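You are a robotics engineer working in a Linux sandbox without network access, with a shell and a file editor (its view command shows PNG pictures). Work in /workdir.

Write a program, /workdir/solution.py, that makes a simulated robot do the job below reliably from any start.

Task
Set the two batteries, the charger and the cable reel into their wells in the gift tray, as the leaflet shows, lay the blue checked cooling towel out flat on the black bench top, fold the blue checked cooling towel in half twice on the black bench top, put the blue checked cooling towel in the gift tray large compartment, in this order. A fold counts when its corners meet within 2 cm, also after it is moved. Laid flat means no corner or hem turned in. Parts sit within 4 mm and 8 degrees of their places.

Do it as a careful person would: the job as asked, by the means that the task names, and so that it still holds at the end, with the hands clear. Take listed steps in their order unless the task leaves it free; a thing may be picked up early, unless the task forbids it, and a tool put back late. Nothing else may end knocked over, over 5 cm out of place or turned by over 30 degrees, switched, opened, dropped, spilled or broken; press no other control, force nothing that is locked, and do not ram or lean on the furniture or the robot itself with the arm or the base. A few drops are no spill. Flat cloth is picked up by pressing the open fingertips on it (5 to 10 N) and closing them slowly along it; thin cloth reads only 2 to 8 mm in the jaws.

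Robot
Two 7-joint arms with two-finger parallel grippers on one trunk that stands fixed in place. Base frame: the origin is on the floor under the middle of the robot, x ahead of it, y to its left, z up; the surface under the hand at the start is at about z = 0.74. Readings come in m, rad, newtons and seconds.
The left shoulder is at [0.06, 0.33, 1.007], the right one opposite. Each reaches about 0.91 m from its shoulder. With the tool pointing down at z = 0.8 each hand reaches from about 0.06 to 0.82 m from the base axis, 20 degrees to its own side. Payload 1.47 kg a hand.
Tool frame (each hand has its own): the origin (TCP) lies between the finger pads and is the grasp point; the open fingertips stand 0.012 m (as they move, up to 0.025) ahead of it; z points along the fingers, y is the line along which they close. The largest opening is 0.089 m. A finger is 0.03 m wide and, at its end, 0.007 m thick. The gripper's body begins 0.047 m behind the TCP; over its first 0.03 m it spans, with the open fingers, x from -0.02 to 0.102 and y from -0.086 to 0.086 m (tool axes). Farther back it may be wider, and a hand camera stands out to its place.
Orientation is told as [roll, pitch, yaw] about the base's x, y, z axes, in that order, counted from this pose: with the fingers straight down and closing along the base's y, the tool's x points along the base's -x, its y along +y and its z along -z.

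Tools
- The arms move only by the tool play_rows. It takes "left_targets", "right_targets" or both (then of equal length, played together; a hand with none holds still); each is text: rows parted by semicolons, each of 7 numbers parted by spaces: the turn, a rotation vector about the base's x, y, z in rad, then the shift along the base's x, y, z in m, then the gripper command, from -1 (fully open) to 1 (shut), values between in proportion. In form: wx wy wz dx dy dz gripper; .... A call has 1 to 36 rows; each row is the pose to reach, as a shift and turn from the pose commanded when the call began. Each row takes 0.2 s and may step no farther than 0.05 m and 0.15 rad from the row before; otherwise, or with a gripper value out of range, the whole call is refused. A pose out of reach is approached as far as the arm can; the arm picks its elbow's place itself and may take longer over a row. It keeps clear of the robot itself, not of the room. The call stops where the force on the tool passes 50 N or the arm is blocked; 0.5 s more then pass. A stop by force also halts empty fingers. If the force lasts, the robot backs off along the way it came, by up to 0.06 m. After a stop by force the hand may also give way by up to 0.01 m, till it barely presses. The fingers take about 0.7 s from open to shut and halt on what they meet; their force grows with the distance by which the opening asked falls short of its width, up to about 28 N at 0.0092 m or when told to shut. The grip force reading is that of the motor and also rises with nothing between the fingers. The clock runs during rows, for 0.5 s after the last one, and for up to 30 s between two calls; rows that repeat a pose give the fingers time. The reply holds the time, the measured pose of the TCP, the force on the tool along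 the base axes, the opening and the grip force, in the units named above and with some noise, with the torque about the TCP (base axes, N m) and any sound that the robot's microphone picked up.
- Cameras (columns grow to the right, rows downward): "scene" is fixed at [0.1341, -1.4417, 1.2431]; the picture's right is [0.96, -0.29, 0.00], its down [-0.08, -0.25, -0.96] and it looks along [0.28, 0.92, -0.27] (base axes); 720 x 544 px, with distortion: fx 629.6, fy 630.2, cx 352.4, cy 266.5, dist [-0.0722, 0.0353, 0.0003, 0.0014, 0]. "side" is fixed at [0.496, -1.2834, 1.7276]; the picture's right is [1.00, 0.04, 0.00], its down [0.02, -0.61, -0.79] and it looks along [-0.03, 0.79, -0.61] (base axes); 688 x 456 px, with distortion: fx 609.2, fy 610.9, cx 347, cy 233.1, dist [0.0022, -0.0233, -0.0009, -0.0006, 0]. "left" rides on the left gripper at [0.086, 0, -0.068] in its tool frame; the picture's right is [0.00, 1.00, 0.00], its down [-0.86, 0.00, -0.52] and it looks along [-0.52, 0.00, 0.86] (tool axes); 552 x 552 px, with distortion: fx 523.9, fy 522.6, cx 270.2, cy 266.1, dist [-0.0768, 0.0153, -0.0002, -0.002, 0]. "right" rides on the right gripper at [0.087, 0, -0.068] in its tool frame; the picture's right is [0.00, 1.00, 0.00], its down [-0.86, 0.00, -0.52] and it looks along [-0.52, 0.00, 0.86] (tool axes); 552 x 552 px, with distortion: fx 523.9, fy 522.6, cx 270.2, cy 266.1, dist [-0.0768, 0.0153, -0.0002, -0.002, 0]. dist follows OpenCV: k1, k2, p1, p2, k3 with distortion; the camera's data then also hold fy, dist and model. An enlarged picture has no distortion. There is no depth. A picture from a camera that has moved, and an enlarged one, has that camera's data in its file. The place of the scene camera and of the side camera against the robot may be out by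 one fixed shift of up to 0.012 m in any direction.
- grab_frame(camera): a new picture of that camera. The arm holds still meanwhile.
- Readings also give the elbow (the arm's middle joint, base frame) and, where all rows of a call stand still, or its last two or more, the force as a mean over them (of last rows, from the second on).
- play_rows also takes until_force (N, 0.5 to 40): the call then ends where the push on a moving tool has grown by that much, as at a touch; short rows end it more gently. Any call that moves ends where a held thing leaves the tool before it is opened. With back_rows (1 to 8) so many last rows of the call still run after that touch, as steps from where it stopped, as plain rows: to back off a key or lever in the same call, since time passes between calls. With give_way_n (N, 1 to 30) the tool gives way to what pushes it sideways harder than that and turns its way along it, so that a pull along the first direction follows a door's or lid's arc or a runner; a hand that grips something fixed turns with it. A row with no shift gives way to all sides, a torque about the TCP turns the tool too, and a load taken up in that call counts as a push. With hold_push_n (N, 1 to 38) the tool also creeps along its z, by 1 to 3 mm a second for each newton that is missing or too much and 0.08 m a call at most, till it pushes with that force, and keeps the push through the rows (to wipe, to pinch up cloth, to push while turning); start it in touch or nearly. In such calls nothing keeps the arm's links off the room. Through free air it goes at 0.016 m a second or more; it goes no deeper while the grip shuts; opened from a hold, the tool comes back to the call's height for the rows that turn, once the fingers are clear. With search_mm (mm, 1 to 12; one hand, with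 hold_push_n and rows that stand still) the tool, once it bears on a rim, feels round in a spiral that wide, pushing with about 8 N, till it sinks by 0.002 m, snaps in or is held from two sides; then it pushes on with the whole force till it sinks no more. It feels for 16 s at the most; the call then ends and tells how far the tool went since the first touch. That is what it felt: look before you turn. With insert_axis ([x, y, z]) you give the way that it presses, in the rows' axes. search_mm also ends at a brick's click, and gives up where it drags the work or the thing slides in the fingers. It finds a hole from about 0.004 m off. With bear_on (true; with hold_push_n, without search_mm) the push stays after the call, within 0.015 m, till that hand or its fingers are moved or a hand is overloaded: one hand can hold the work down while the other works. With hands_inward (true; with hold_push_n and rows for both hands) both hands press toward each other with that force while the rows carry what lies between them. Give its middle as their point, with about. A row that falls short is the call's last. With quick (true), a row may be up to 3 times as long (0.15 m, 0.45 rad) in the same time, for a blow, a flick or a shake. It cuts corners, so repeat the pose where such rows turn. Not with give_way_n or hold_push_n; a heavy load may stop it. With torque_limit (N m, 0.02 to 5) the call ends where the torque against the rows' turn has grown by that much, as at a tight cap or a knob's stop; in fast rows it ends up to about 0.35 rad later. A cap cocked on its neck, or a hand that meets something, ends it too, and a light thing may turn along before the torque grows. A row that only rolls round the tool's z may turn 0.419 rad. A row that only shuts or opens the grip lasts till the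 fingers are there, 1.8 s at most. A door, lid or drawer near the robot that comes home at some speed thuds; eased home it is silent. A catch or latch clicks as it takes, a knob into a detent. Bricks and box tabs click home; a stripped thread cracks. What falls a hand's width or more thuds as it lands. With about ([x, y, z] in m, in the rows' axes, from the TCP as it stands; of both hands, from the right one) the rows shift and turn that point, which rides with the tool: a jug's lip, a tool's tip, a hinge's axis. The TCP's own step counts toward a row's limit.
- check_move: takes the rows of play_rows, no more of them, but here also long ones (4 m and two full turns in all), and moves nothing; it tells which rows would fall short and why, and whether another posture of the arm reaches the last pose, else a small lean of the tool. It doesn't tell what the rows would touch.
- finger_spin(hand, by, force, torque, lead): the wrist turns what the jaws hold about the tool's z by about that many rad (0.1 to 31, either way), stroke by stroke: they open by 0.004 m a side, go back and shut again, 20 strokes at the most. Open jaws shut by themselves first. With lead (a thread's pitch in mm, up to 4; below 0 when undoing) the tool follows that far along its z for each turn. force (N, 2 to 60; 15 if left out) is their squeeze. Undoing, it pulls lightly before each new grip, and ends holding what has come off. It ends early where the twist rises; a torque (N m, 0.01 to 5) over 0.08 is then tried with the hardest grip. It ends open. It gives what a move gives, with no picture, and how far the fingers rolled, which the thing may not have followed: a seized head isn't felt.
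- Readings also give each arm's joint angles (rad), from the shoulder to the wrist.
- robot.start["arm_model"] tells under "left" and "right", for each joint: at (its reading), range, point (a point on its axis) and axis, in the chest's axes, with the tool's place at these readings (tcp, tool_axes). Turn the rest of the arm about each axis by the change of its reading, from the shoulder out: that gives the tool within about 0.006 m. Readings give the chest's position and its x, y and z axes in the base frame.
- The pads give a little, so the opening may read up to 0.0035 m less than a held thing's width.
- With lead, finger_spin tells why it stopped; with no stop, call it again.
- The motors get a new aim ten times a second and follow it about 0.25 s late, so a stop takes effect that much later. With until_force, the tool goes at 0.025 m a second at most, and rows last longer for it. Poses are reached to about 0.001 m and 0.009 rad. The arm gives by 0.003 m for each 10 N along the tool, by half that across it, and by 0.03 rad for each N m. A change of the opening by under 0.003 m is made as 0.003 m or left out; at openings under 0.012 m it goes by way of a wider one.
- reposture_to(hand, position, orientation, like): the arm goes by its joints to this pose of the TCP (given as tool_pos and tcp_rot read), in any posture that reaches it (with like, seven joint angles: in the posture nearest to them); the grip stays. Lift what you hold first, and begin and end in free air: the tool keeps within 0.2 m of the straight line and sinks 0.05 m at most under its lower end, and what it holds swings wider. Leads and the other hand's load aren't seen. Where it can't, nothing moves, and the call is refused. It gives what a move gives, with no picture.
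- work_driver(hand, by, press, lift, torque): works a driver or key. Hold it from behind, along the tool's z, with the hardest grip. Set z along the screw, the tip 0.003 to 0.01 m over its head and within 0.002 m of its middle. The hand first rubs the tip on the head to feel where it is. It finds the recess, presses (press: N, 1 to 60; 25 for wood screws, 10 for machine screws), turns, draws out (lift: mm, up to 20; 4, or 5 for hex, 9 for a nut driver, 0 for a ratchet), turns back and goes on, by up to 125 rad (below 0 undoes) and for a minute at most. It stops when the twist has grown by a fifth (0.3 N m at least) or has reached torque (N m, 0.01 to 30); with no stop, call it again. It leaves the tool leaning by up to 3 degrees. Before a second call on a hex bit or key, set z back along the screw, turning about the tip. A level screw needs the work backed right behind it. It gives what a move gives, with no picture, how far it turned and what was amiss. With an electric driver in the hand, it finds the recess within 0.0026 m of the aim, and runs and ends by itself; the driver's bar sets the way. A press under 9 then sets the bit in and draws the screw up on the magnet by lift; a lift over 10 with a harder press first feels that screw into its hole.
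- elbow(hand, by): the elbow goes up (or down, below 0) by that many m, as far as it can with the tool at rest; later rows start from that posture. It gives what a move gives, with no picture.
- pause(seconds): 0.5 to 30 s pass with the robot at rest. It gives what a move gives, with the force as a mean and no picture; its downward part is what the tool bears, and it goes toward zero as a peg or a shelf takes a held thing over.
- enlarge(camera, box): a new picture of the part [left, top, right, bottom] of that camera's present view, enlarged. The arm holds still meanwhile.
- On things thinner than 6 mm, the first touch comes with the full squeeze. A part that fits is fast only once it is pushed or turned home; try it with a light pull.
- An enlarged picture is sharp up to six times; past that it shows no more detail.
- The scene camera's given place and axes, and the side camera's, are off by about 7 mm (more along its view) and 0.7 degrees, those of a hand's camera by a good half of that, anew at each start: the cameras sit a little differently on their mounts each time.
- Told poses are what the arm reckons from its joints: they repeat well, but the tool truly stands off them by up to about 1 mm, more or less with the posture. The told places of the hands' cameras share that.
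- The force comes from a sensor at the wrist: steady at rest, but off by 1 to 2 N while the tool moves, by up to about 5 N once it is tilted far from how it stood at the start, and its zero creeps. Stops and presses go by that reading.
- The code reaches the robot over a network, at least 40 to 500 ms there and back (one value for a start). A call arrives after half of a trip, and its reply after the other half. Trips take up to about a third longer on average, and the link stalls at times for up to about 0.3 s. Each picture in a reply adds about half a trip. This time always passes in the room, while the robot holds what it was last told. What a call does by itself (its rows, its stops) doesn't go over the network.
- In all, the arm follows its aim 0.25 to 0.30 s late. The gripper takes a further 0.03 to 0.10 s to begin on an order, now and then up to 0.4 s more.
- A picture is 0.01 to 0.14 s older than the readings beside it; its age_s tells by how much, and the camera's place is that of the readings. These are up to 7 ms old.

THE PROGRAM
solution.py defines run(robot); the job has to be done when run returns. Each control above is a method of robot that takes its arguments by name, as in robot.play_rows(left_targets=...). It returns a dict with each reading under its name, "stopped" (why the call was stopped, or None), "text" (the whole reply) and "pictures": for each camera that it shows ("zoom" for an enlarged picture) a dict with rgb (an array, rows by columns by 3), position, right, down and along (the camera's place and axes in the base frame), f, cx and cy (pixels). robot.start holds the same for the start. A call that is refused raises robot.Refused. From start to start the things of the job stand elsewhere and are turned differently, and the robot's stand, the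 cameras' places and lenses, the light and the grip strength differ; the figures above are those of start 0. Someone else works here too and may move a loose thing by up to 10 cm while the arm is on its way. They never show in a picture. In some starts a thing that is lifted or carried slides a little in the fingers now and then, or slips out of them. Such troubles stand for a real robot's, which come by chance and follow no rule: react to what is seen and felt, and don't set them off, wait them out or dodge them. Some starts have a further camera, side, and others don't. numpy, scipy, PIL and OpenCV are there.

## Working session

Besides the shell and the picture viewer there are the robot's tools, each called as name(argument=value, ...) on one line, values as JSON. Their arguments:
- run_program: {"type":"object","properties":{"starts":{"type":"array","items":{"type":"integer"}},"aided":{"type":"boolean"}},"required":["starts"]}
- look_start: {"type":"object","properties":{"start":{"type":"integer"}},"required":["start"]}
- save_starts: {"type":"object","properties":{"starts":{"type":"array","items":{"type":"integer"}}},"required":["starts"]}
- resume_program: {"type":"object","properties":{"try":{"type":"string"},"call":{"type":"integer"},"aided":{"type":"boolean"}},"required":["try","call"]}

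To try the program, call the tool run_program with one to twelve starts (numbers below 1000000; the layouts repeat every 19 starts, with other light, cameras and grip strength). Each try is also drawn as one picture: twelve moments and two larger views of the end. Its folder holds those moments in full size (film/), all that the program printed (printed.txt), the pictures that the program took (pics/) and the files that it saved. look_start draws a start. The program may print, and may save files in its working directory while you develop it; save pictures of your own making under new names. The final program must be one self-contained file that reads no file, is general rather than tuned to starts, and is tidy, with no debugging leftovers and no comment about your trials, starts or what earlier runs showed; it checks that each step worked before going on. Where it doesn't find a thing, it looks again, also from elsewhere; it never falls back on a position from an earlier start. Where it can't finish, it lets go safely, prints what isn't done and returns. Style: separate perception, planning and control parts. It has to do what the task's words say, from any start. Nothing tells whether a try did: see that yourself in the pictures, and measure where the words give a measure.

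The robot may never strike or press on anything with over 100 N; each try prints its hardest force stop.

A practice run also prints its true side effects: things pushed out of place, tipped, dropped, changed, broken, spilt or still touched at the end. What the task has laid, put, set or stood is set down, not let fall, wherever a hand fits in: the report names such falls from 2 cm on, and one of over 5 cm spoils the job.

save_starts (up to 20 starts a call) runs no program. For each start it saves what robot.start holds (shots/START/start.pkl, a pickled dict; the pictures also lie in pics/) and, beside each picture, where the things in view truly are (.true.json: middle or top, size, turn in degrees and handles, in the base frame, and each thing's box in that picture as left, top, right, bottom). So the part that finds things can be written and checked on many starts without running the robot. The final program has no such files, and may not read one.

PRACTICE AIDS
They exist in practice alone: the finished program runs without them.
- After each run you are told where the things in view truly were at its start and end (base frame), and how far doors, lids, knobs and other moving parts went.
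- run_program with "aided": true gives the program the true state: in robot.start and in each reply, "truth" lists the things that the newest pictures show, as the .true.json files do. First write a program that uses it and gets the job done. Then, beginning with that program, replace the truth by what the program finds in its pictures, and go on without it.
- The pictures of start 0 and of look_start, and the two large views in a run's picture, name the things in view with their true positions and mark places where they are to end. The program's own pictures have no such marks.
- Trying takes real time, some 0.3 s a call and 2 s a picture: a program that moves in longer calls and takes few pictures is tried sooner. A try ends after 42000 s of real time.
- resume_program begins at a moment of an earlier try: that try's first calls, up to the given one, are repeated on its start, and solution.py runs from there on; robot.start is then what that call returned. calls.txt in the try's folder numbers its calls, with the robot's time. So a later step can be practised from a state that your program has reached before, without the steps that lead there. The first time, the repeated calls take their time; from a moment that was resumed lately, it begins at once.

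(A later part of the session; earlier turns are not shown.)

View /workdir/v/a.jpg

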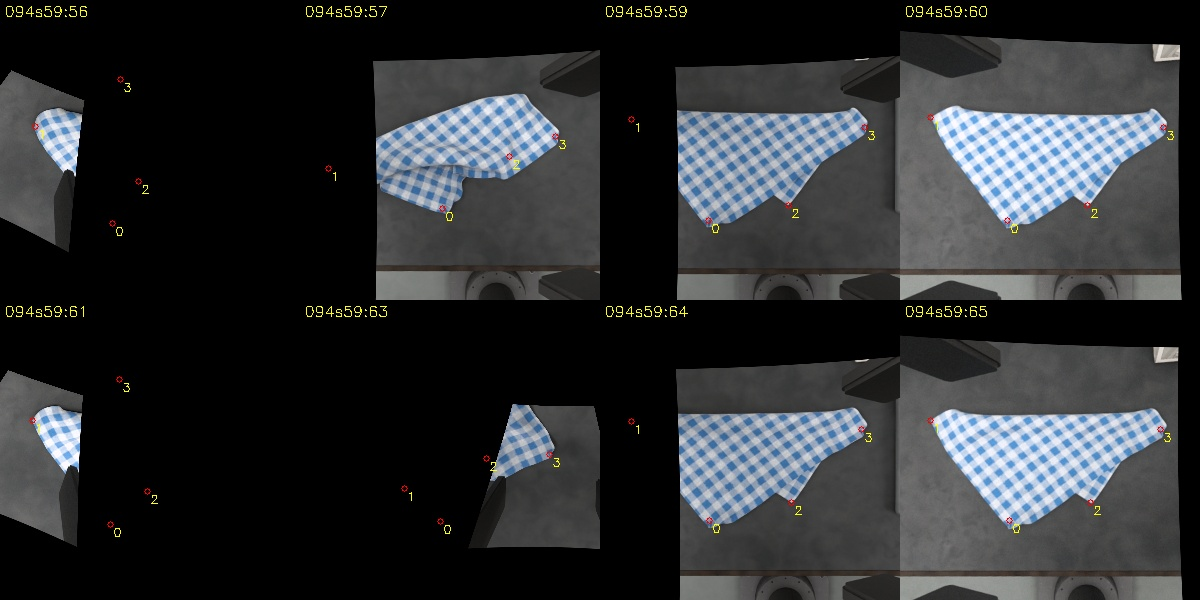

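```bash
cd /workdir; ls; ls dev; wc -l dev/*.py | tail -60; cat dev/mk.sh
```

```text
__pycache__
dev
pics
runs
shots
solution.py
start0
v
_st.py
a_head.py
b_cloth.py
b_see.py
b_tray.py
base0.py
c_cloth.py
c_ctl.py
c_plan.py
cz.py
d_ctl.py
dbg.py
dbg2.py
e1.py
e_cloth.py
e_parts.py
env.py
lay.py
ld.py
lg.sh
mix.py
mk.sh
mkr.py
mont.py
mounts.pkl
old
pl.sh
raw.py
states.pkl
sub.py
sum.sh
t1.py
t10.py
t11.py
t12.py
t13.py
t14.py
t15.py
t16.py
t17.py
t18.py
t19.py
t2.py
t20.py
t21.py
t22.py
t23.py
t24.py
t25.py
t26.py
t27.py
t28.py
t29.py
t3.py
t30.py
t4.py
t5.py
t6.py
t7.py
t8.py
t9.py
x1.py
x10.py
x11.py
x12.py
x13.py
x14.py
x15.py
x16.py
x17.py
x18.py
x19.py
x2.py
x20.py
x21.py
x22.py
x23.py
x24.py
x3.py
x4.py
x5.py
x6.py
x7.py
x8.py
x9.py
xlib.py
    22 dev/mkr.py
    18 dev/mont.py
     8 dev/raw.py
     4 dev/sub.py
    15 dev/t1.py
     4 dev/t10.py
    14 dev/t11.py
    15 dev/t12.py
    21 dev/t13.py
    10 dev/t14.py
     7 dev/t15.py
    15 dev/t16.py
    16 dev/t17.py
    37 dev/t18.py
    21 dev/t19.py
    14 dev/t2.py
     9 dev/t20.py
    12 dev/t21.py
    17 dev/t22.py
    18 dev/t23.py
    16 dev/t24.py
    12 dev/t25.py
    23 dev/t26.py
     8 dev/t27.py
    21 dev/t28.py
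    16 dev/t29.py
    20 dev/t3.py
     8 dev/t30.py
    24 dev/t4.py
    15 dev/t5.py
    11 dev/t6.py
    15 dev/t7.py
    16 dev/t8.py
    12 dev/t9.py
     8 dev/x1.py
    21 dev/x10.py
    43 dev/x11.py
    44 dev/x12.py
     8 dev/x13.py
    46 dev/x14.py
    38 dev/x15.py
     7 dev/x16.py
    22 dev/x17.py
    22 dev/x18.py
    30 dev/x19.py
    20 dev/x2.py
    17 dev/x20.py
    53 dev/x21.py
    23 dev/x22.py
    22 dev/x23.py
    10 dev/x24.py
    10 dev/x3.py
     8 dev/x4.py
    12 dev/x5.py
    24 dev/x6.py
    30 dev/x7.py
     7 dev/x8.py
    27 dev/x9.py
    26 dev/xlib.py
  3828 total
#!/bin/bash
cd /workdir/dev; cat a_head.py b_see.py b_tray.py $(ls b_cloth.py 2>/dev/null) c_plan.py $(ls c_cloth.py 2>/dev/null) d_ctl.py e_parts.py $(ls e_cloth.py 2>/dev/null) dbg2.py "$@" > ../solution.py; python3 -m py_compile ../solution.py
```

```bash
cd /workdir/dev; cat e_cloth.py
```

```text
# ---------------------------------------------------------------- the job: handling cloth

class Slipped(Exception):
    """The towel is not where the hands expect it."""


class ClothHandler:
    """Sees, pinches, carries and releases the towel."""

    def __init__(self, bench):
        self.bench, self.arms, self.eyes = bench, bench.arms, bench.eyes
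        self.area = WorkArea(bench.find_edge(), bench.tray)
        self.last_seen = self.area.centre + [0.1, 0.15]
        self.facing = {}

    def sheet(self, view, z=CLOTH_Z):
        return Sheet(view, functools.partial(self.area.shows_bench, view), z)

    def view_from_above(self, hand, xy, distance):
        target = at_height(xy, BENCH_Z)
        yaws = SIDE[hand] * math.pi * np.array([0.5, 1.5, 1.0])
        poses = [viewpoint(hand, target, distance, yaw, self.bench.tray, tilt=0.45) for yaw in yaws]
        pose = next(filter(None, poses), None)
        if pose:
            self.arms.approach({hand: pose})
        return self.eyes.look(hand)

    def survey(self, distance=0.52, z=CLOTH_Z):
        """The whole towel as seen from above; it is searched for where it is not in its last place."""
        shifts = itertools.product((0.0, 0.25), (0.0, 0.3, -0.3))
        for xy in [self.last_seen] + [self.area.centre + shift for shift in shifts]:
            for _ in range(3):
                sheet = self.sheet(self.view_from_above(self.free_hand_for(xy), xy, distance), z)
                if sheet.area < 0.003:
                    break
                aim, xy = xy, (sheet.outline.min(axis=0) + sheet.outline.max(axis=0)) / 2
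                if np.linalg.norm(xy - aim) < 0.05:
                    break
            if sheet.area > 0.003:
                self.last_seen = xy
                return sheet
        raise Unfinished("the towel was not found")

    def free_hand_for(self, xy):
        """The hand that is nearer to a place, after the other has made room."""
        hand, other = HANDS if xy[1] > -0.09 else HANDS[::-1]
        self.bench.park(other)
        return hand

    def hover_over(self, grips, spots, yaws):
        """Brings open hands over spots on the towel's edge and returns these as seen from there."""
        self.arms.approach({hand: grips[hand].start(hand, spot, yaws[hand]).shifted(0.075 * UP).but(opening=FULL_OPENING)
                            for hand, spot in spots.items()})
        seen = {}
        for hand, spot in spots.items():
            sheet = self.sheet(self.eyes.look(hand))
            if not len(sheet.outline) or np.linalg.norm(sheet.outline - spot.p, axis=1).min() > 0.022 + spot.blunt:
                raise Slipped
            seen[hand] = sheet.corner_near(spot)
            note("hover", hand, _D.n - 1, spot.p, (seen[hand].p - spot.p) * 1000, seen[hand].blunt * 1000, seen[hand].score)
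        return seen

    def press_on(self, grips, spots, yaws):
        """Sets the open fingertips down and tips each hand until both its fingers bear.

        Returns the grips as they then are."""
        arms, push = self.arms, max(grip.push for grip in grips.values())
        starts = {hand: grips[hand].start(hand, spot, yaws[hand]) for hand, spot in spots.items()}
        arms.move({hand: pose.shifted(0.02 * UP) for hand, pose in starts.items()}, step=0.02, settle=2)
        unloaded = {hand: arms.load(hand) for hand in spots}
        arms.move(starts, step=0.01)
        for _ in range(7):
            arms.move({hand: grips[hand].pose(hand, spot, yaws[hand], grips[hand].opening, tips_of(arms.pose[hand])[2])
                       for hand, spot in spots.items()}, settle=3, hold_push_n=push)
            levers = {hand: bearing_point(arms.load(hand) - unloaded[hand], arms.pose[hand]) @ spot.inward
                      for hand, spot in spots.items()}
            note("  touch", *[(grips[h].thick * 1000, tips_of(arms.pose[h])[2] * 1000, (arms.load(h) - unloaded[h])[2], levers[h] * 1000) for h in spots])
            uneven = [hand for hand in spots if not -0.05 < levers[hand] < 0.012]
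            if not uneven:
                break
            grips = grips | {hand: grips[hand].levelled(levers[hand]) for hand in uneven}
        return grips

    def take(self, grip, spots, yaws):
        """Pinches the towel at spots on its edge, as much deeper as a tip is missing there."""
        grips = dict.fromkeys(spots, grip)
        return self.pinch(grips, {hand: replace(spot, p=spot.p + max(spot.blunt - 0.008, 0.0) * spot.inward)
                                  for hand, spot in self.hover_over(grips, spots, yaws).items()}, yaws)

    def pinch(self, grips, spots, yaws):
        """Pinches the towel at some spots and lifts them a little. Returns the hands' poses at the pinch."""
        arms = self.arms
        grips = self.press_on(grips, spots, yaws)
        arms.move({hand: grips[hand].closing(hand, spot, yaws[hand], tips_of(arms.pose[hand])[2])
                   for hand, spot in spots.items()}, hold_push_n=max(grip.push for grip in grips.values()))
        arms.move({hand: arms.pose[hand].shifted(0.002 * UP) for hand in spots})
        arms.move({hand: arms.pose[hand].but(opening=0.0) for hand in spots})
        note("pinched", *[arms.opening(hand) * 1000 for hand in spots])
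        pinched = {hand: arms.pose[hand] for hand in spots}
        self.carry({hand: tip_pose(hand, tips_of(pose) + at_height(spots[hand].inward * 0.003, 0.0), 0.02, pose.yaw)
                    for hand, pose in pinched.items()})
        self.facing.update({hand: yaws[hand] - angle_of(spot.inward) for hand, spot in spots.items()})
        return pinched

    def pinch_by_any(self, hand, grips, spot, yaw):
        """Tries some grips in turn. Returns the one that holds and the pose at the pinch."""
        for grip in grips:
            with contextlib.suppress(Slipped):
                return grip, self.pinch({hand: grip}, {hand: spot}, {hand: yaw})[hand]
        raise Slipped

    def yaw_for(self, hand, inner):
        """The yaw that has a hand's inner finger on the given side."""
        return wrap(inner + self.facing[hand], middle_yaw(hand, self.area.centre))

    def holds(self, hand):
        return self.arms.pose[hand].opening == 0 and self.arms.opening(hand) > 0.0004

    def carry(self, paths, step=0.03, **options):
        """Moves hands that hold the towel, and sees that they still do."""
        stopped = self.arms.move(paths, step=step, **options)
        if stopped or not all(map(self.holds, paths)):
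            note("slipped", *[self.arms.opening(hand) * 1000 for hand in paths])
            raise Slipped

    def release(self, *hands, opening=0.05):
        arms = self.arms
        arms.move({hand: arms.pose[hand].but(opening=opening) for hand in hands}, jaw=0.012)
        arms.move({hand: arms.pose[hand].at_z(max(arms.pose[hand].p[2], 0.85)) for hand in hands})

    def put_down(self):
        """Lays whatever the hands still hold down in the work area and lets it go."""
        arms, area = self.arms, self.area
        holding = list(filter(self.holds, HANDS))
        for hand in set(HANDS) - set(holding[:1]):
            self.release(hand)
            self.bench.park(hand)
        for hand in holding[:1]:
            now = arms.pose[hand]
            line = laying_line(area.centre - [0.06, 0.0], area.centre + [0.14, 0.0], 0.2)
            stations = [(now.p[:2], HANGING), (line[0][0], HANGING), *line]
            arms.move({hand: [tip_pose(hand, xy, max(height, 0.03), now.yaw) for xy, height in stations]}, step=0.03)
            self.release(hand)
            self.last_seen = area.centre

    def let_go(self):
        """Lowers what the hands still hold to just above the bench or the tray, and releases it there."""
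        for hand in (hand for hand in HANDS if self.arms.pose[hand].opening == 0):
            pose = self.arms.pose[hand]
            if self.holds(hand):
                self.arms.move({hand: pose.at_z(min(pose.p[2], 0.81 if self.area.tray.covers(pose.p, 0.05) else 0.785))})
            self.release(hand)

    def shake_out(self):
        """Hangs the towel from a pleat in its top layer, which undoes its folds, and lays it in the work area."""
        for _ in range(4):
            view = self.view_from_above(self.free_hand_for(self.last_seen), self.last_seen, 0.45)
            cloth = blue_cloth(view, self.area.tray)
            hand, spot = pleat_spot(cloth, self.area.tray) if len(cloth) > 500 else (None, None)
            if hand is None:
                return
            yaw = jaw_yaw(hand, spot)
            self.bench.park(HANDS[hand == "left"])
            self.arms.approach({hand: PLEAT_GRIP.start(hand, spot, yaw).shifted(0.08 * UP)})
            try:
                self.pinch({hand: PLEAT_GRIP}, {hand: spot}, {hand: yaw})
                return self.put_down()
            except Slipped:
                self.let_go()

    def brush(self, hand, start, end):
        """Passes the fingers just over the folded towel to turn a hem back out. They stand apart, as shut ones snag it."""
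        arms, yaw = self.arms, jaw_yaw(hand, Corner(end, unit(start - end)))
        first, last = (tip_pose(hand, xy, 0.007, yaw, opening=0.016) for xy in (start, end))
        arms.approach({hand: first.shifted(0.035 * UP)})
        arms.move({hand: first}, step=0.012)
        arms.move({hand: last}, step=0.005, until_force=5)
        arms.move({hand: arms.pose[hand].at_z(0.84)})

    def feel_thickness(self, hand, corner, depths):
        """How high the cloth lies under a light press, at some depths inside a corner."""
        arms, yaw, heights = self.arms, jaw_yaw(hand, corner), []
        spots = [tip_pose(hand, corner.p + depth * corner.inward, 0.007, yaw) for depth in depths]
        self.bench.park(HANDS[hand == "left"])
        arms.approach({hand: spots[0].shifted(0.03 * UP)})
        for spot in spots:
            arms.move({hand: [arms.pose[hand].at_z(spot.p[2] + 0.02), spot.shifted(0.02 * UP), spot]}, step=0.012, settle=2)
            arms.move({hand: spot}, settle=8, hold_push_n=4)
            heights.append(tips_of(arms.pose[hand])[2])
        arms.move({hand: arms.pose[hand].at_z(0.84)})
        note("feel", np.array(heights) * 1000)
        return np.array(heights)

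    def slide(self, hand, path):
        """Presses lightly at the first of some poses and slides through the others."""
        arms = self.arms
        arms.approach({hand: path[0].shifted(0.04 * UP)})
        arms.move({hand: path[0]}, step=0.01, settle=2)
        arms.move({hand: path[0]}, settle=6, hold_push_n=2.5)
        arms.move({hand: [pose.at_z(arms.pose[hand].p[2]) for pose in path]}, settle=1, hold_push_n=2.5)
        arms.move({hand: arms.pose[hand].at_z(0.84)})

    def smooth(self, corners, layers):
        """Slides the top layer at some corners, given by hand with their shifts, and turns their tips back out."""
        def paths(heights):
            return {hand: smoothing_path(hand, *corners[hand], heights[hand]) for hand in corners}

        arms, push = self.arms, SMOOTHING_GRIP.push
        for hand in set(HANDS) - set(corners):
            self.bench.park(hand)
        starts = {hand: path[0] for hand, path in paths(dict.fromkeys(corners, 0.004 + 0.0015 * layers)).items()}
        if not arms.approach({hand: pose.shifted(0.03 * UP) for hand, pose in starts.items()}):
            return
        arms.move(starts, step=0.01, settle=2)
        arms.move(starts, settle=4, hold_push_n=push)
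        note("  press", *[(tips_of(arms.pose[h])[2] * 1000, arms.force(h)) for h in corners])
        arms.move(paths({hand: tips_of(arms.pose[hand])[2] for hand in corners}), settle=1, hold_push_n=push)
        note("  slid", *[(tips_of(arms.pose[h])[2] * 1000, arms.force(h)) for h in corners])
        arms.move({hand: arms.pose[hand].at_z(0.84) for hand in corners})


# ---------------------------------------------------------------- the job: laying the towel out flat

class Spreader:
    """Gets two corners of a long edge into the hands and lays the towel out from them."""

    def __init__(self, cloth):
        self.cloth, self.arms, self.area = cloth, cloth.arms, cloth.area
        self.covered = None

    def lay_flat(self, anew=False):
        """Returns the towel as seen once it lies flat in the work area. With `anew` it is laid out at least once."""
        before, idle = None, 0
        for lap in range(14):
            sheet, flat = (self.cloth.survey(), False) if anew and not lap else self.smooth_out()
            if flat:
                return sheet
            idle = idle + 1 if before and sheet.lies_as(before) else 0
            corners, before = idle < 2 and near_corners(sheet, self.area), sheet
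            try:
                if corners:
                    self.turn_over(corners)
                elif idle == 3:
                    self.cloth.shake_out()
                else:
                    self.untangle(sheet)
            except Slipped:
                self.cloth.put_down()
        raise Unfinished("the towel does not lie flat")

    def smooth_out(self):
        """Turns the corners of a towel that lies open back out. Returns it as then seen, and whether it lies flat."""
        for lap in range(3):
            sheet = self.cloth.survey()
            shape = sheet.shape
            if not shape or not shape.is_like(FLAT, 0.03) or np.linalg.norm(shape.middle - self.area.centre) > 0.05:
                break
            doubtful = [corner for corner in shape.corners if corner.blunt > (0.0105 if lap else 0.006)]
            if not doubtful or lap == 2:
                return sheet, not doubtful and shape.is_like(FLAT)
            for corner in doubtful:
                self.cloth.smooth({"left" if corner.p[1] > shape.middle[1] else "right": (corner, np.zeros(2))}, layers=1)
        return sheet, False

    def draw_taut(self, xy, inner):
        """Lifts the towel clear in both hands and draws them apart. Returns their distance and their yaws."""
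        arms, cloth, height = self.arms, self.cloth, TOWEL_SHORT + 0.05
        apart = (arms.pose["left"].p - arms.pose["right"].p)[:2]
        span = min(np.linalg.norm(apart) - 0.02, 0.42)
        yaws = {hand: cloth.yaw_for(hand, inner[hand]) for hand in HANDS}
        closer = at_height(unit(apart) * 0.012, 0.0)
        cloth.carry({hand: within_reach(hand, arms.pose[hand].at_z(0.92).shifted(-SIDE[hand] * closer)) for hand in HANDS})
        cloth.carry(side_by_side(xy, height, span - 0.025, yaws), settle=2)
        slack = arms.force("right")[1] - arms.force("left")[1]
        while span < HANGING:
            cloth.carry(side_by_side(xy, height, span, yaws), settle=2)
            note("  span", span, arms.force("right")[1] - arms.force("left")[1] - slack)
            if arms.force("right")[1] - arms.force("left")[1] - slack > 1.0:
                break
            span += 0.008
        return span - 0.008, yaws

    def lay_out(self):
        """Lays the towel down from the corners in both hands. False, with both held, if they are no neighbours."""
< truncated lines 287-298 >
... corners and lays the towel out anew, face down, with these at the far side."""
        self.cloth.take(CORNER_GRIP, corners, {hand: leading_yaw(hand, corner) for hand, corner in corners.items()})
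        if not self.lay_out():
            raise Slipped

    def lay_triangle(self):
        """Lays the towel down folded along the diagonal that the hands hold, which shows its other two corners.

        False if what they hold is too short to be the diagonal."""
        area, y = self.area, max(self.area.right + 0.29, 0.05)
        span, yaws = self.draw_taut((area.near + 0.07, y), {"left": -math.pi / 2, "right": math.pi / 2})
        line = laying_line(np.array([area.near, y]), np.array([area.near + 0.27, y]), 0.23)
        self.cloth.carry(as_paths([side_by_side(xy, max(height, 0.012), span, yaws) for xy, height in line]))
        self.cloth.last_seen = np.array([area.near + 0.17, y])
        return span > 0.34

    def untangle(self, sheet):
        """Hangs the towel from one corner, which shows another. With no corner to be seen, any tip will do."""
        cloth, area = self.cloth, self.area
        covered, self.covered = self.covered, None
        corners = [c for c in sheet.corners if c.score > 1.0 and can_pinch("left", c, area.tray)]
        corner = min(corners, key=lambda c: bool(covered) and c.gap_to(covered) < 0.04, default=None)
        middle = sheet.outline.mean(axis=0)
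        tips = sorted(sheet.outline[::10], key=lambda p: -np.linalg.norm(p - middle))
        first = corner or next((tip for tip in map(sheet.tip_at, tips) if can_pinch("left", tip, area.tray)), None)
        if first is None or not sheet.sure.all() and area.tray.covers(sheet.outline, 0.02).any():
            return cloth.shake_out()
        cloth.bench.park("right")
        note("first", bool(corner))
        cloth.take(CORNER_GRIP, {"left": first}, {"left": leading_yaw("left", first)})
        self.trail()
        if corner:
            self.take_second_corner()
        else:
            cloth.release("left")

    def trail(self):
        """Hangs the towel from the left hand and lays it down lengthwise, its far end toward the right hand."""
        now, area, yaw = self.arms.pose["left"], self.area, self.cloth.yaw_for("left", -math.pi / 2)
        start = np.array([area.near + 0.17, max(area.right + 0.08, -0.12)])
        line = laying_line(start, start + [0.0, HANGING], HANGING - 0.04)
        self.cloth.carry({"left": [tip_pose("left", now.p[:2], 0.2, now.yaw), tip_pose("left", (start[0], now.p[1]), 0.45, yaw)]
                          + [tip_pose("left", xy, max(height, 0.02), yaw) for xy, height in line]})
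        self.cloth.last_seen = start + [0.0, HANGING / 2]

    def take_second_corner(self):
        """With one corner in the left hand, the right takes its neighbour on a long edge, if need be by way of the diagonal."""
        cloth, arms = self.cloth, self.arms
        for lap in range(2):
            held = arms.pose["left"].p[:2]
            sheet = cloth.sheet(cloth.view_from_above("right", (self.area.near + 0.14, held[1] - 0.31), 0.46))
            if not len(sheet.outline):
                raise Slipped
            note("second", _D.n - 1, [(c.score, np.linalg.norm(c.p - held)) for c in sheet.corners if c.score > 0.3], *(towel_truth() or []))
            neighbour = next((c for c in sheet.corners if c.score > 0.6 and 0.325 < np.linalg.norm(c.p - held) < 0.39
                              and c.inward @ heading(angle_of(held - c.p) - math.pi / 4) > 0.9
                              and can_pinch("right", c, self.area.tray)), None)
            if neighbour and lies_on_top(sheet, neighbour):
                cloth.take(CORNER_GRIP, {"right": neighbour}, {"right": leading_yaw("right", neighbour)})
                if self.lay_out():
                    return
            elif lap:  # a neighbour lifted from beneath would hook the upper half over the held edge
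                self.covered = neighbour
                break
            else:
                tip = sheet.tip_farthest_from(held)
                cloth.take(CORNER_GRIP, {"right": tip}, {"right": jaw_yaw("right", tip)})
            diagonal = self.lay_triangle()
            cloth.release("right")
            if not diagonal:
                break
        cloth.release("left")


# ---------------------------------------------------------------- the job: folding and packing the towel

class Folder:
    """Folds the flat towel twice and puts it in the tray."""

    def __init__(self, cloth, flat):
        self.cloth, self.arms, self.area = cloth, cloth.arms, cloth.area
        self.sheet, self.phases = flat, flat.corner_phases()

    def lies_like(self, size, slack):
        return bool(self.sheet.shape) and self.sheet.shape.is_like(size, slack)

    def fold_twice(self):
        """Whether the towel has come to lie folded twice with its corners together."""
        for fold, unfolded in ((self.fold_lengthwise, FLAT), (self.fold_across, HALF)):
            for _ in range(2):
                note("==", fold.__name__, "call", _D.calls)
                if fold():
                    break
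                if not self.lies_like(unfolded, 0.016):
                    return False
            else:
                return False
        return True

    def fold_lengthwise(self):
        """Takes the far corners onto the near ones, unless one of them proves to be turned in when seen from close by."""
        cloth, sheet = self.cloth, self.sheet
        near_right, far_right, far_left, near_left = map(sheet.corner_by_check, sheet.shape.corners, self.phases)
        spots, targets = {"left": far_left, "right": far_right}, {"left": near_left, "right": near_right}
        turns = {hand: -SIDE[hand] * math.pi / 2 for hand in HANDS}
        yaws = {hand: jaw_yaw(hand, spots[hand], turns[hand]) for hand in HANDS}
        try:
            seen = cloth.hover_over(dict.fromkeys(HANDS, CORNER_GRIP), spots, yaws)
            arcs = {}
            for hand, target in targets.items():
                grip, start = cloth.pinch_by_any(hand, far_corner_grips(hand, seen[hand]), spots[hand], yaws[hand])
                arcs[hand] = fold_arc(hand, start, target.p + (grip.depth - 0.007) * target.inward, turns[hand],
                                      -0.45 * target.inward, 0.1, 0.012)
            cloth.carry(arcs, step=0.02)
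            cloth.release(*HANDS, opening=0.04)
            cloth.last_seen = (sheet.shape.middle + sheet.shape.middle_of("near").p) / 2
        except Slipped:
            cloth.let_go()
        return self.align(HALF, [near_left, near_right])

    def fold_across(self):
        """Takes the left end, both layers of it, onto the right end."""
        cloth, shape = self.cloth, self.sheet.shape
        corner = self.sheet.outermost(shape.corners[0])
        spot, target = (replace(end, p=end.p - 0.012 * corner.edges[0]) for end in map(shape.middle_of, ("left", "right")))
        turn = wrap(angle_of(-target.inward) - angle_of(spot.inward))
        try:
            start = self.take_both_layers("left", spot)
            cloth.carry({"left": fold_arc("left", start, target.p + (TWO_LAYER_GRIP.depth + 0.004) * target.inward, turn,
                                          -0.3 * target.inward, 0.09, 0.02)}, step=0.025)
            cloth.release("left", opening=0.04)
            cloth.last_seen = (shape.middle + target.p) / 2
        except Slipped:
            cloth.let_go()
        self.sheet = cloth.survey(0.4)
        if not self.lies_like(QUARTER, 0.035):
            return False
        self.brush_flap(corner)
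        return self.align(QUARTER, [corner]) and self.is_even(self.sheet.outermost(self.sheet.shape.corners[0]))

    def take_both_layers(self, hand, spot):
        """Pinches an end of the towel until its lower layer no longer stays behind. Returns the pose at the pinch."""
        cloth, grip, yaw = self.cloth, TWO_LAYER_GRIP, jaw_yaw(hand, spot)
        cloth.hover_over({hand: grip}, {hand: spot}, {hand: yaw})
        for _ in range(4):
            start = cloth.pinch({hand: grip}, {hand: spot}, {hand: yaw})[hand]
            if not cloth.sheet(cloth.eyes.look(hand)).covers(spot.p + 0.01 * spot.inward):
                return start
            note("left behind", _D.n - 1)
            self.arms.move({hand: [start, grip.start(hand, spot, yaw)]}, jaw=0.012)
            grip = replace(grip, thick=grip.thick + 0.0003)
        raise Slipped

    def brush_flap(self, corner):
        """The pinch leaves the flap's hem turned back: one hand holds the towel while the other brushes it out."""
        arms, (hold, strokes) = self.arms, brushing_plan(corner)
        arms.approach({"left": hold.shifted(0.05 * UP)})
        arms.move({"left": hold}, step=0.012)
        arms.move({"left": hold}, settle=3, hold_push_n=6, bear_on=True)
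        for start, end in strokes:
            self.cloth.brush("right", start, end)
        arms.move({"left": arms.pose["left"].at_z(0.85)})

    def is_even(self, corner):
        """Whether the open corner feels no thicker than the rest, as it would with a hidden tip tucked under."""
        *at_corner, inside = self.cloth.feel_thickness("left", corner, (0.02, 0.037, 0.075))
        return max(at_corner) < inside + 0.0045

    def align(self, size, lower):
        """Slides the corners that were turned over onto the lower ones, as these were noted. True if they meet."""
        layers = 2 if size is HALF else 4
        for lap in range(5):
            sheet = self.sheet = self.cloth.survey(0.52 if size is HALF else 0.36, BENCH_Z + 0.0015 * layers)
            if not self.lies_like(size, 0.035):
                return False
            near_right, _, _, near_left = sheet.shape.corners
            if size is HALF:
                right, _, left, _ = sheet.shape.sides - 0.145  # the wider an end, the farther its layers are apart
                stacks = [sheet.stack_at(near_left, self.phases[2][::-1], 1, 2, left),
                          sheet.stack_at(near_right, self.phases[1][::-1], 0, 2, right)]
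            else:
                stacks = [sheet.stack_at(near_right, self.phases[3][::-1], 1, 3)]
            lower = [lower_corner(*stack, noted, 0.002 if lap else 0.008) for stack, noted in zip(stacks, lower)]
            moves = [(top, goal.p - top.p) for (top, _), goal in zip(stacks, lower)]
            note("align", *[(mm(s), t.score) for t, s in moves])
            moves = {hand: move if move[0].score > 1.0 else (outer, np.zeros(2))
                     for hand, move, (_, outer) in zip(HANDS, moves, stacks)
                     if np.linalg.norm(move[1]) > 0.004 + 0.001 * lap or move[0].score <= 1.0 or size is HALF and not lap}
            if not moves:
                return self.lies_like(size, 0.018)
            self.cloth.smooth(moves, layers)
        return False

    def put_in_tray(self):
        """Tows the towel by its closed corner, where all layers hang together. True if it then lies folded in the tray."""
        cloth, bench, shape, hand = self.cloth, self.cloth.bench, self.sheet.shape, "right"
        bench.park("left")
        bench.locate_tray()
        tray = self.area.tray = bench.tray
        corner, bearing = shape.corners[2], angle_of(shape.points[2] - shape.points[0])
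        for _ in range(5):
            note("== tow", corner.p, bearing)
            yaws = {hand: jaw_yaw(hand, corner, 1.5 * (tray.yaw + PACKED_BEARING - bearing))}
            try:
                if tray.covers(corner.p, 0.05):
                    self.arms.approach({hand: FOUR_LAYER_GRIP.start(hand, corner, yaws[hand]).shifted(0.075 * UP)})
                    start = cloth.pinch({hand: FOUR_LAYER_GRIP}, {hand: corner}, yaws)[hand]
                else:
                    start = cloth.take(FOUR_LAYER_GRIP, {hand: corner}, yaws)[hand]
                cloth.carry({hand: towing_path(hand, start, bearing, tray)}, step=0.025)
                cloth.release(hand, opening=0.04)
            except Slipped:
                cloth.let_go()
            grip = tips_of(self.arms.pose[hand])[:2]
            bearing += self.arms.pose[hand].yaw - yaws[hand]
            cloth.last_seen = grip - 0.1 * heading(bearing)
            seen = blue_cloth(cloth.view_from_above(hand, cloth.last_seen, 0.38), tray)
            note("packed", _D.n - 1, len(seen) and (bounding_box(seen), room_in_compartment(seen, tray)), tips())
            if not is_folded_twice(seen):
                break
            if room_in_compartment(seen, tray) > -0.025:
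                return self.settle_in_tray(hand, seen)
            corner, bearing = leading_corner(seen, grip)
            if not can_pinch(hand, corner, tray, FOUR_LAYER_GRIP):
                break
        return False

    def settle_in_tray(self, hand, seen):
        """Slides the towel clear of the walls. True if it then lies there with its corners together."""
        cloth, tray = self.cloth, self.area.tray
        cloth.last_seen = tray.points([0.0, COMPARTMENT_Y, 0.0])[:2]
        for _ in range(3):
            if room_in_compartment(seen, tray) > 0.006:
                break
            cloth.slide(hand, centring_path(hand, seen, tray))
            seen = blue_cloth(cloth.view_from_above(hand, cloth.last_seen, 0.38), tray)
            note("centred", _D.n - 1, len(seen) and (bounding_box(seen), room_in_compartment(seen, tray)), tips())
            if not is_folded_twice(seen):
                return False
        corner, _ = leading_corner(seen, tray.points([-0.2, 0.2, 0.0])[:2])
        sheet = cloth.sheet(cloth.view_from_above(hand, corner.p + 0.08 * corner.inward, 0.36), TRAY_FLOOR + 0.006)
        top, outer = sheet.stack_at(corner, self.phases[3][::-1], 1, 3)
        note("in tray", _D.n - 1, mm(outer.edges @ (top.p - outer.p)), top.score, tips())
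        return room_in_compartment(seen, tray) > 0.0 and top.score > 0.8 and top.gap_to(outer) < 0.016


# ---------------------------------------------------------------- the whole job

def pack_towel(bench):
    cloth = ClothHandler(bench)
    for lap in range(LAPS):
        note("== lap", lap)
        folder = Folder(cloth, Spreader(cloth).lay_flat(anew=lap > 0))
        folded = folder.fold_twice()
        if folded and folder.put_in_tray():
            return
        if folded or cloth.survey().area < 0.6 * TOWEL_LONG * TOWEL_SHORT:
            cloth.shake_out()
    raise Unfinished("the towel does not lie folded in the tray")


def set_parts(bench):
    bench.get_to_know()
    PartSetter(bench).set_all()


def run(robot):
    bench = Bench(robot)
    steps = [("the parts into their wells", set_parts), ("the towel flat, folded twice and into the tray", pack_towel)]
    try:
        while steps:
            steps[0][1](bench)
            del steps[0]
    except (Unfinished, robot.Refused) as trouble:
        print("Not done: %s (%s)" % ("; ".join(name for name, _ in steps), trouble))
    bench.withdraw()
```

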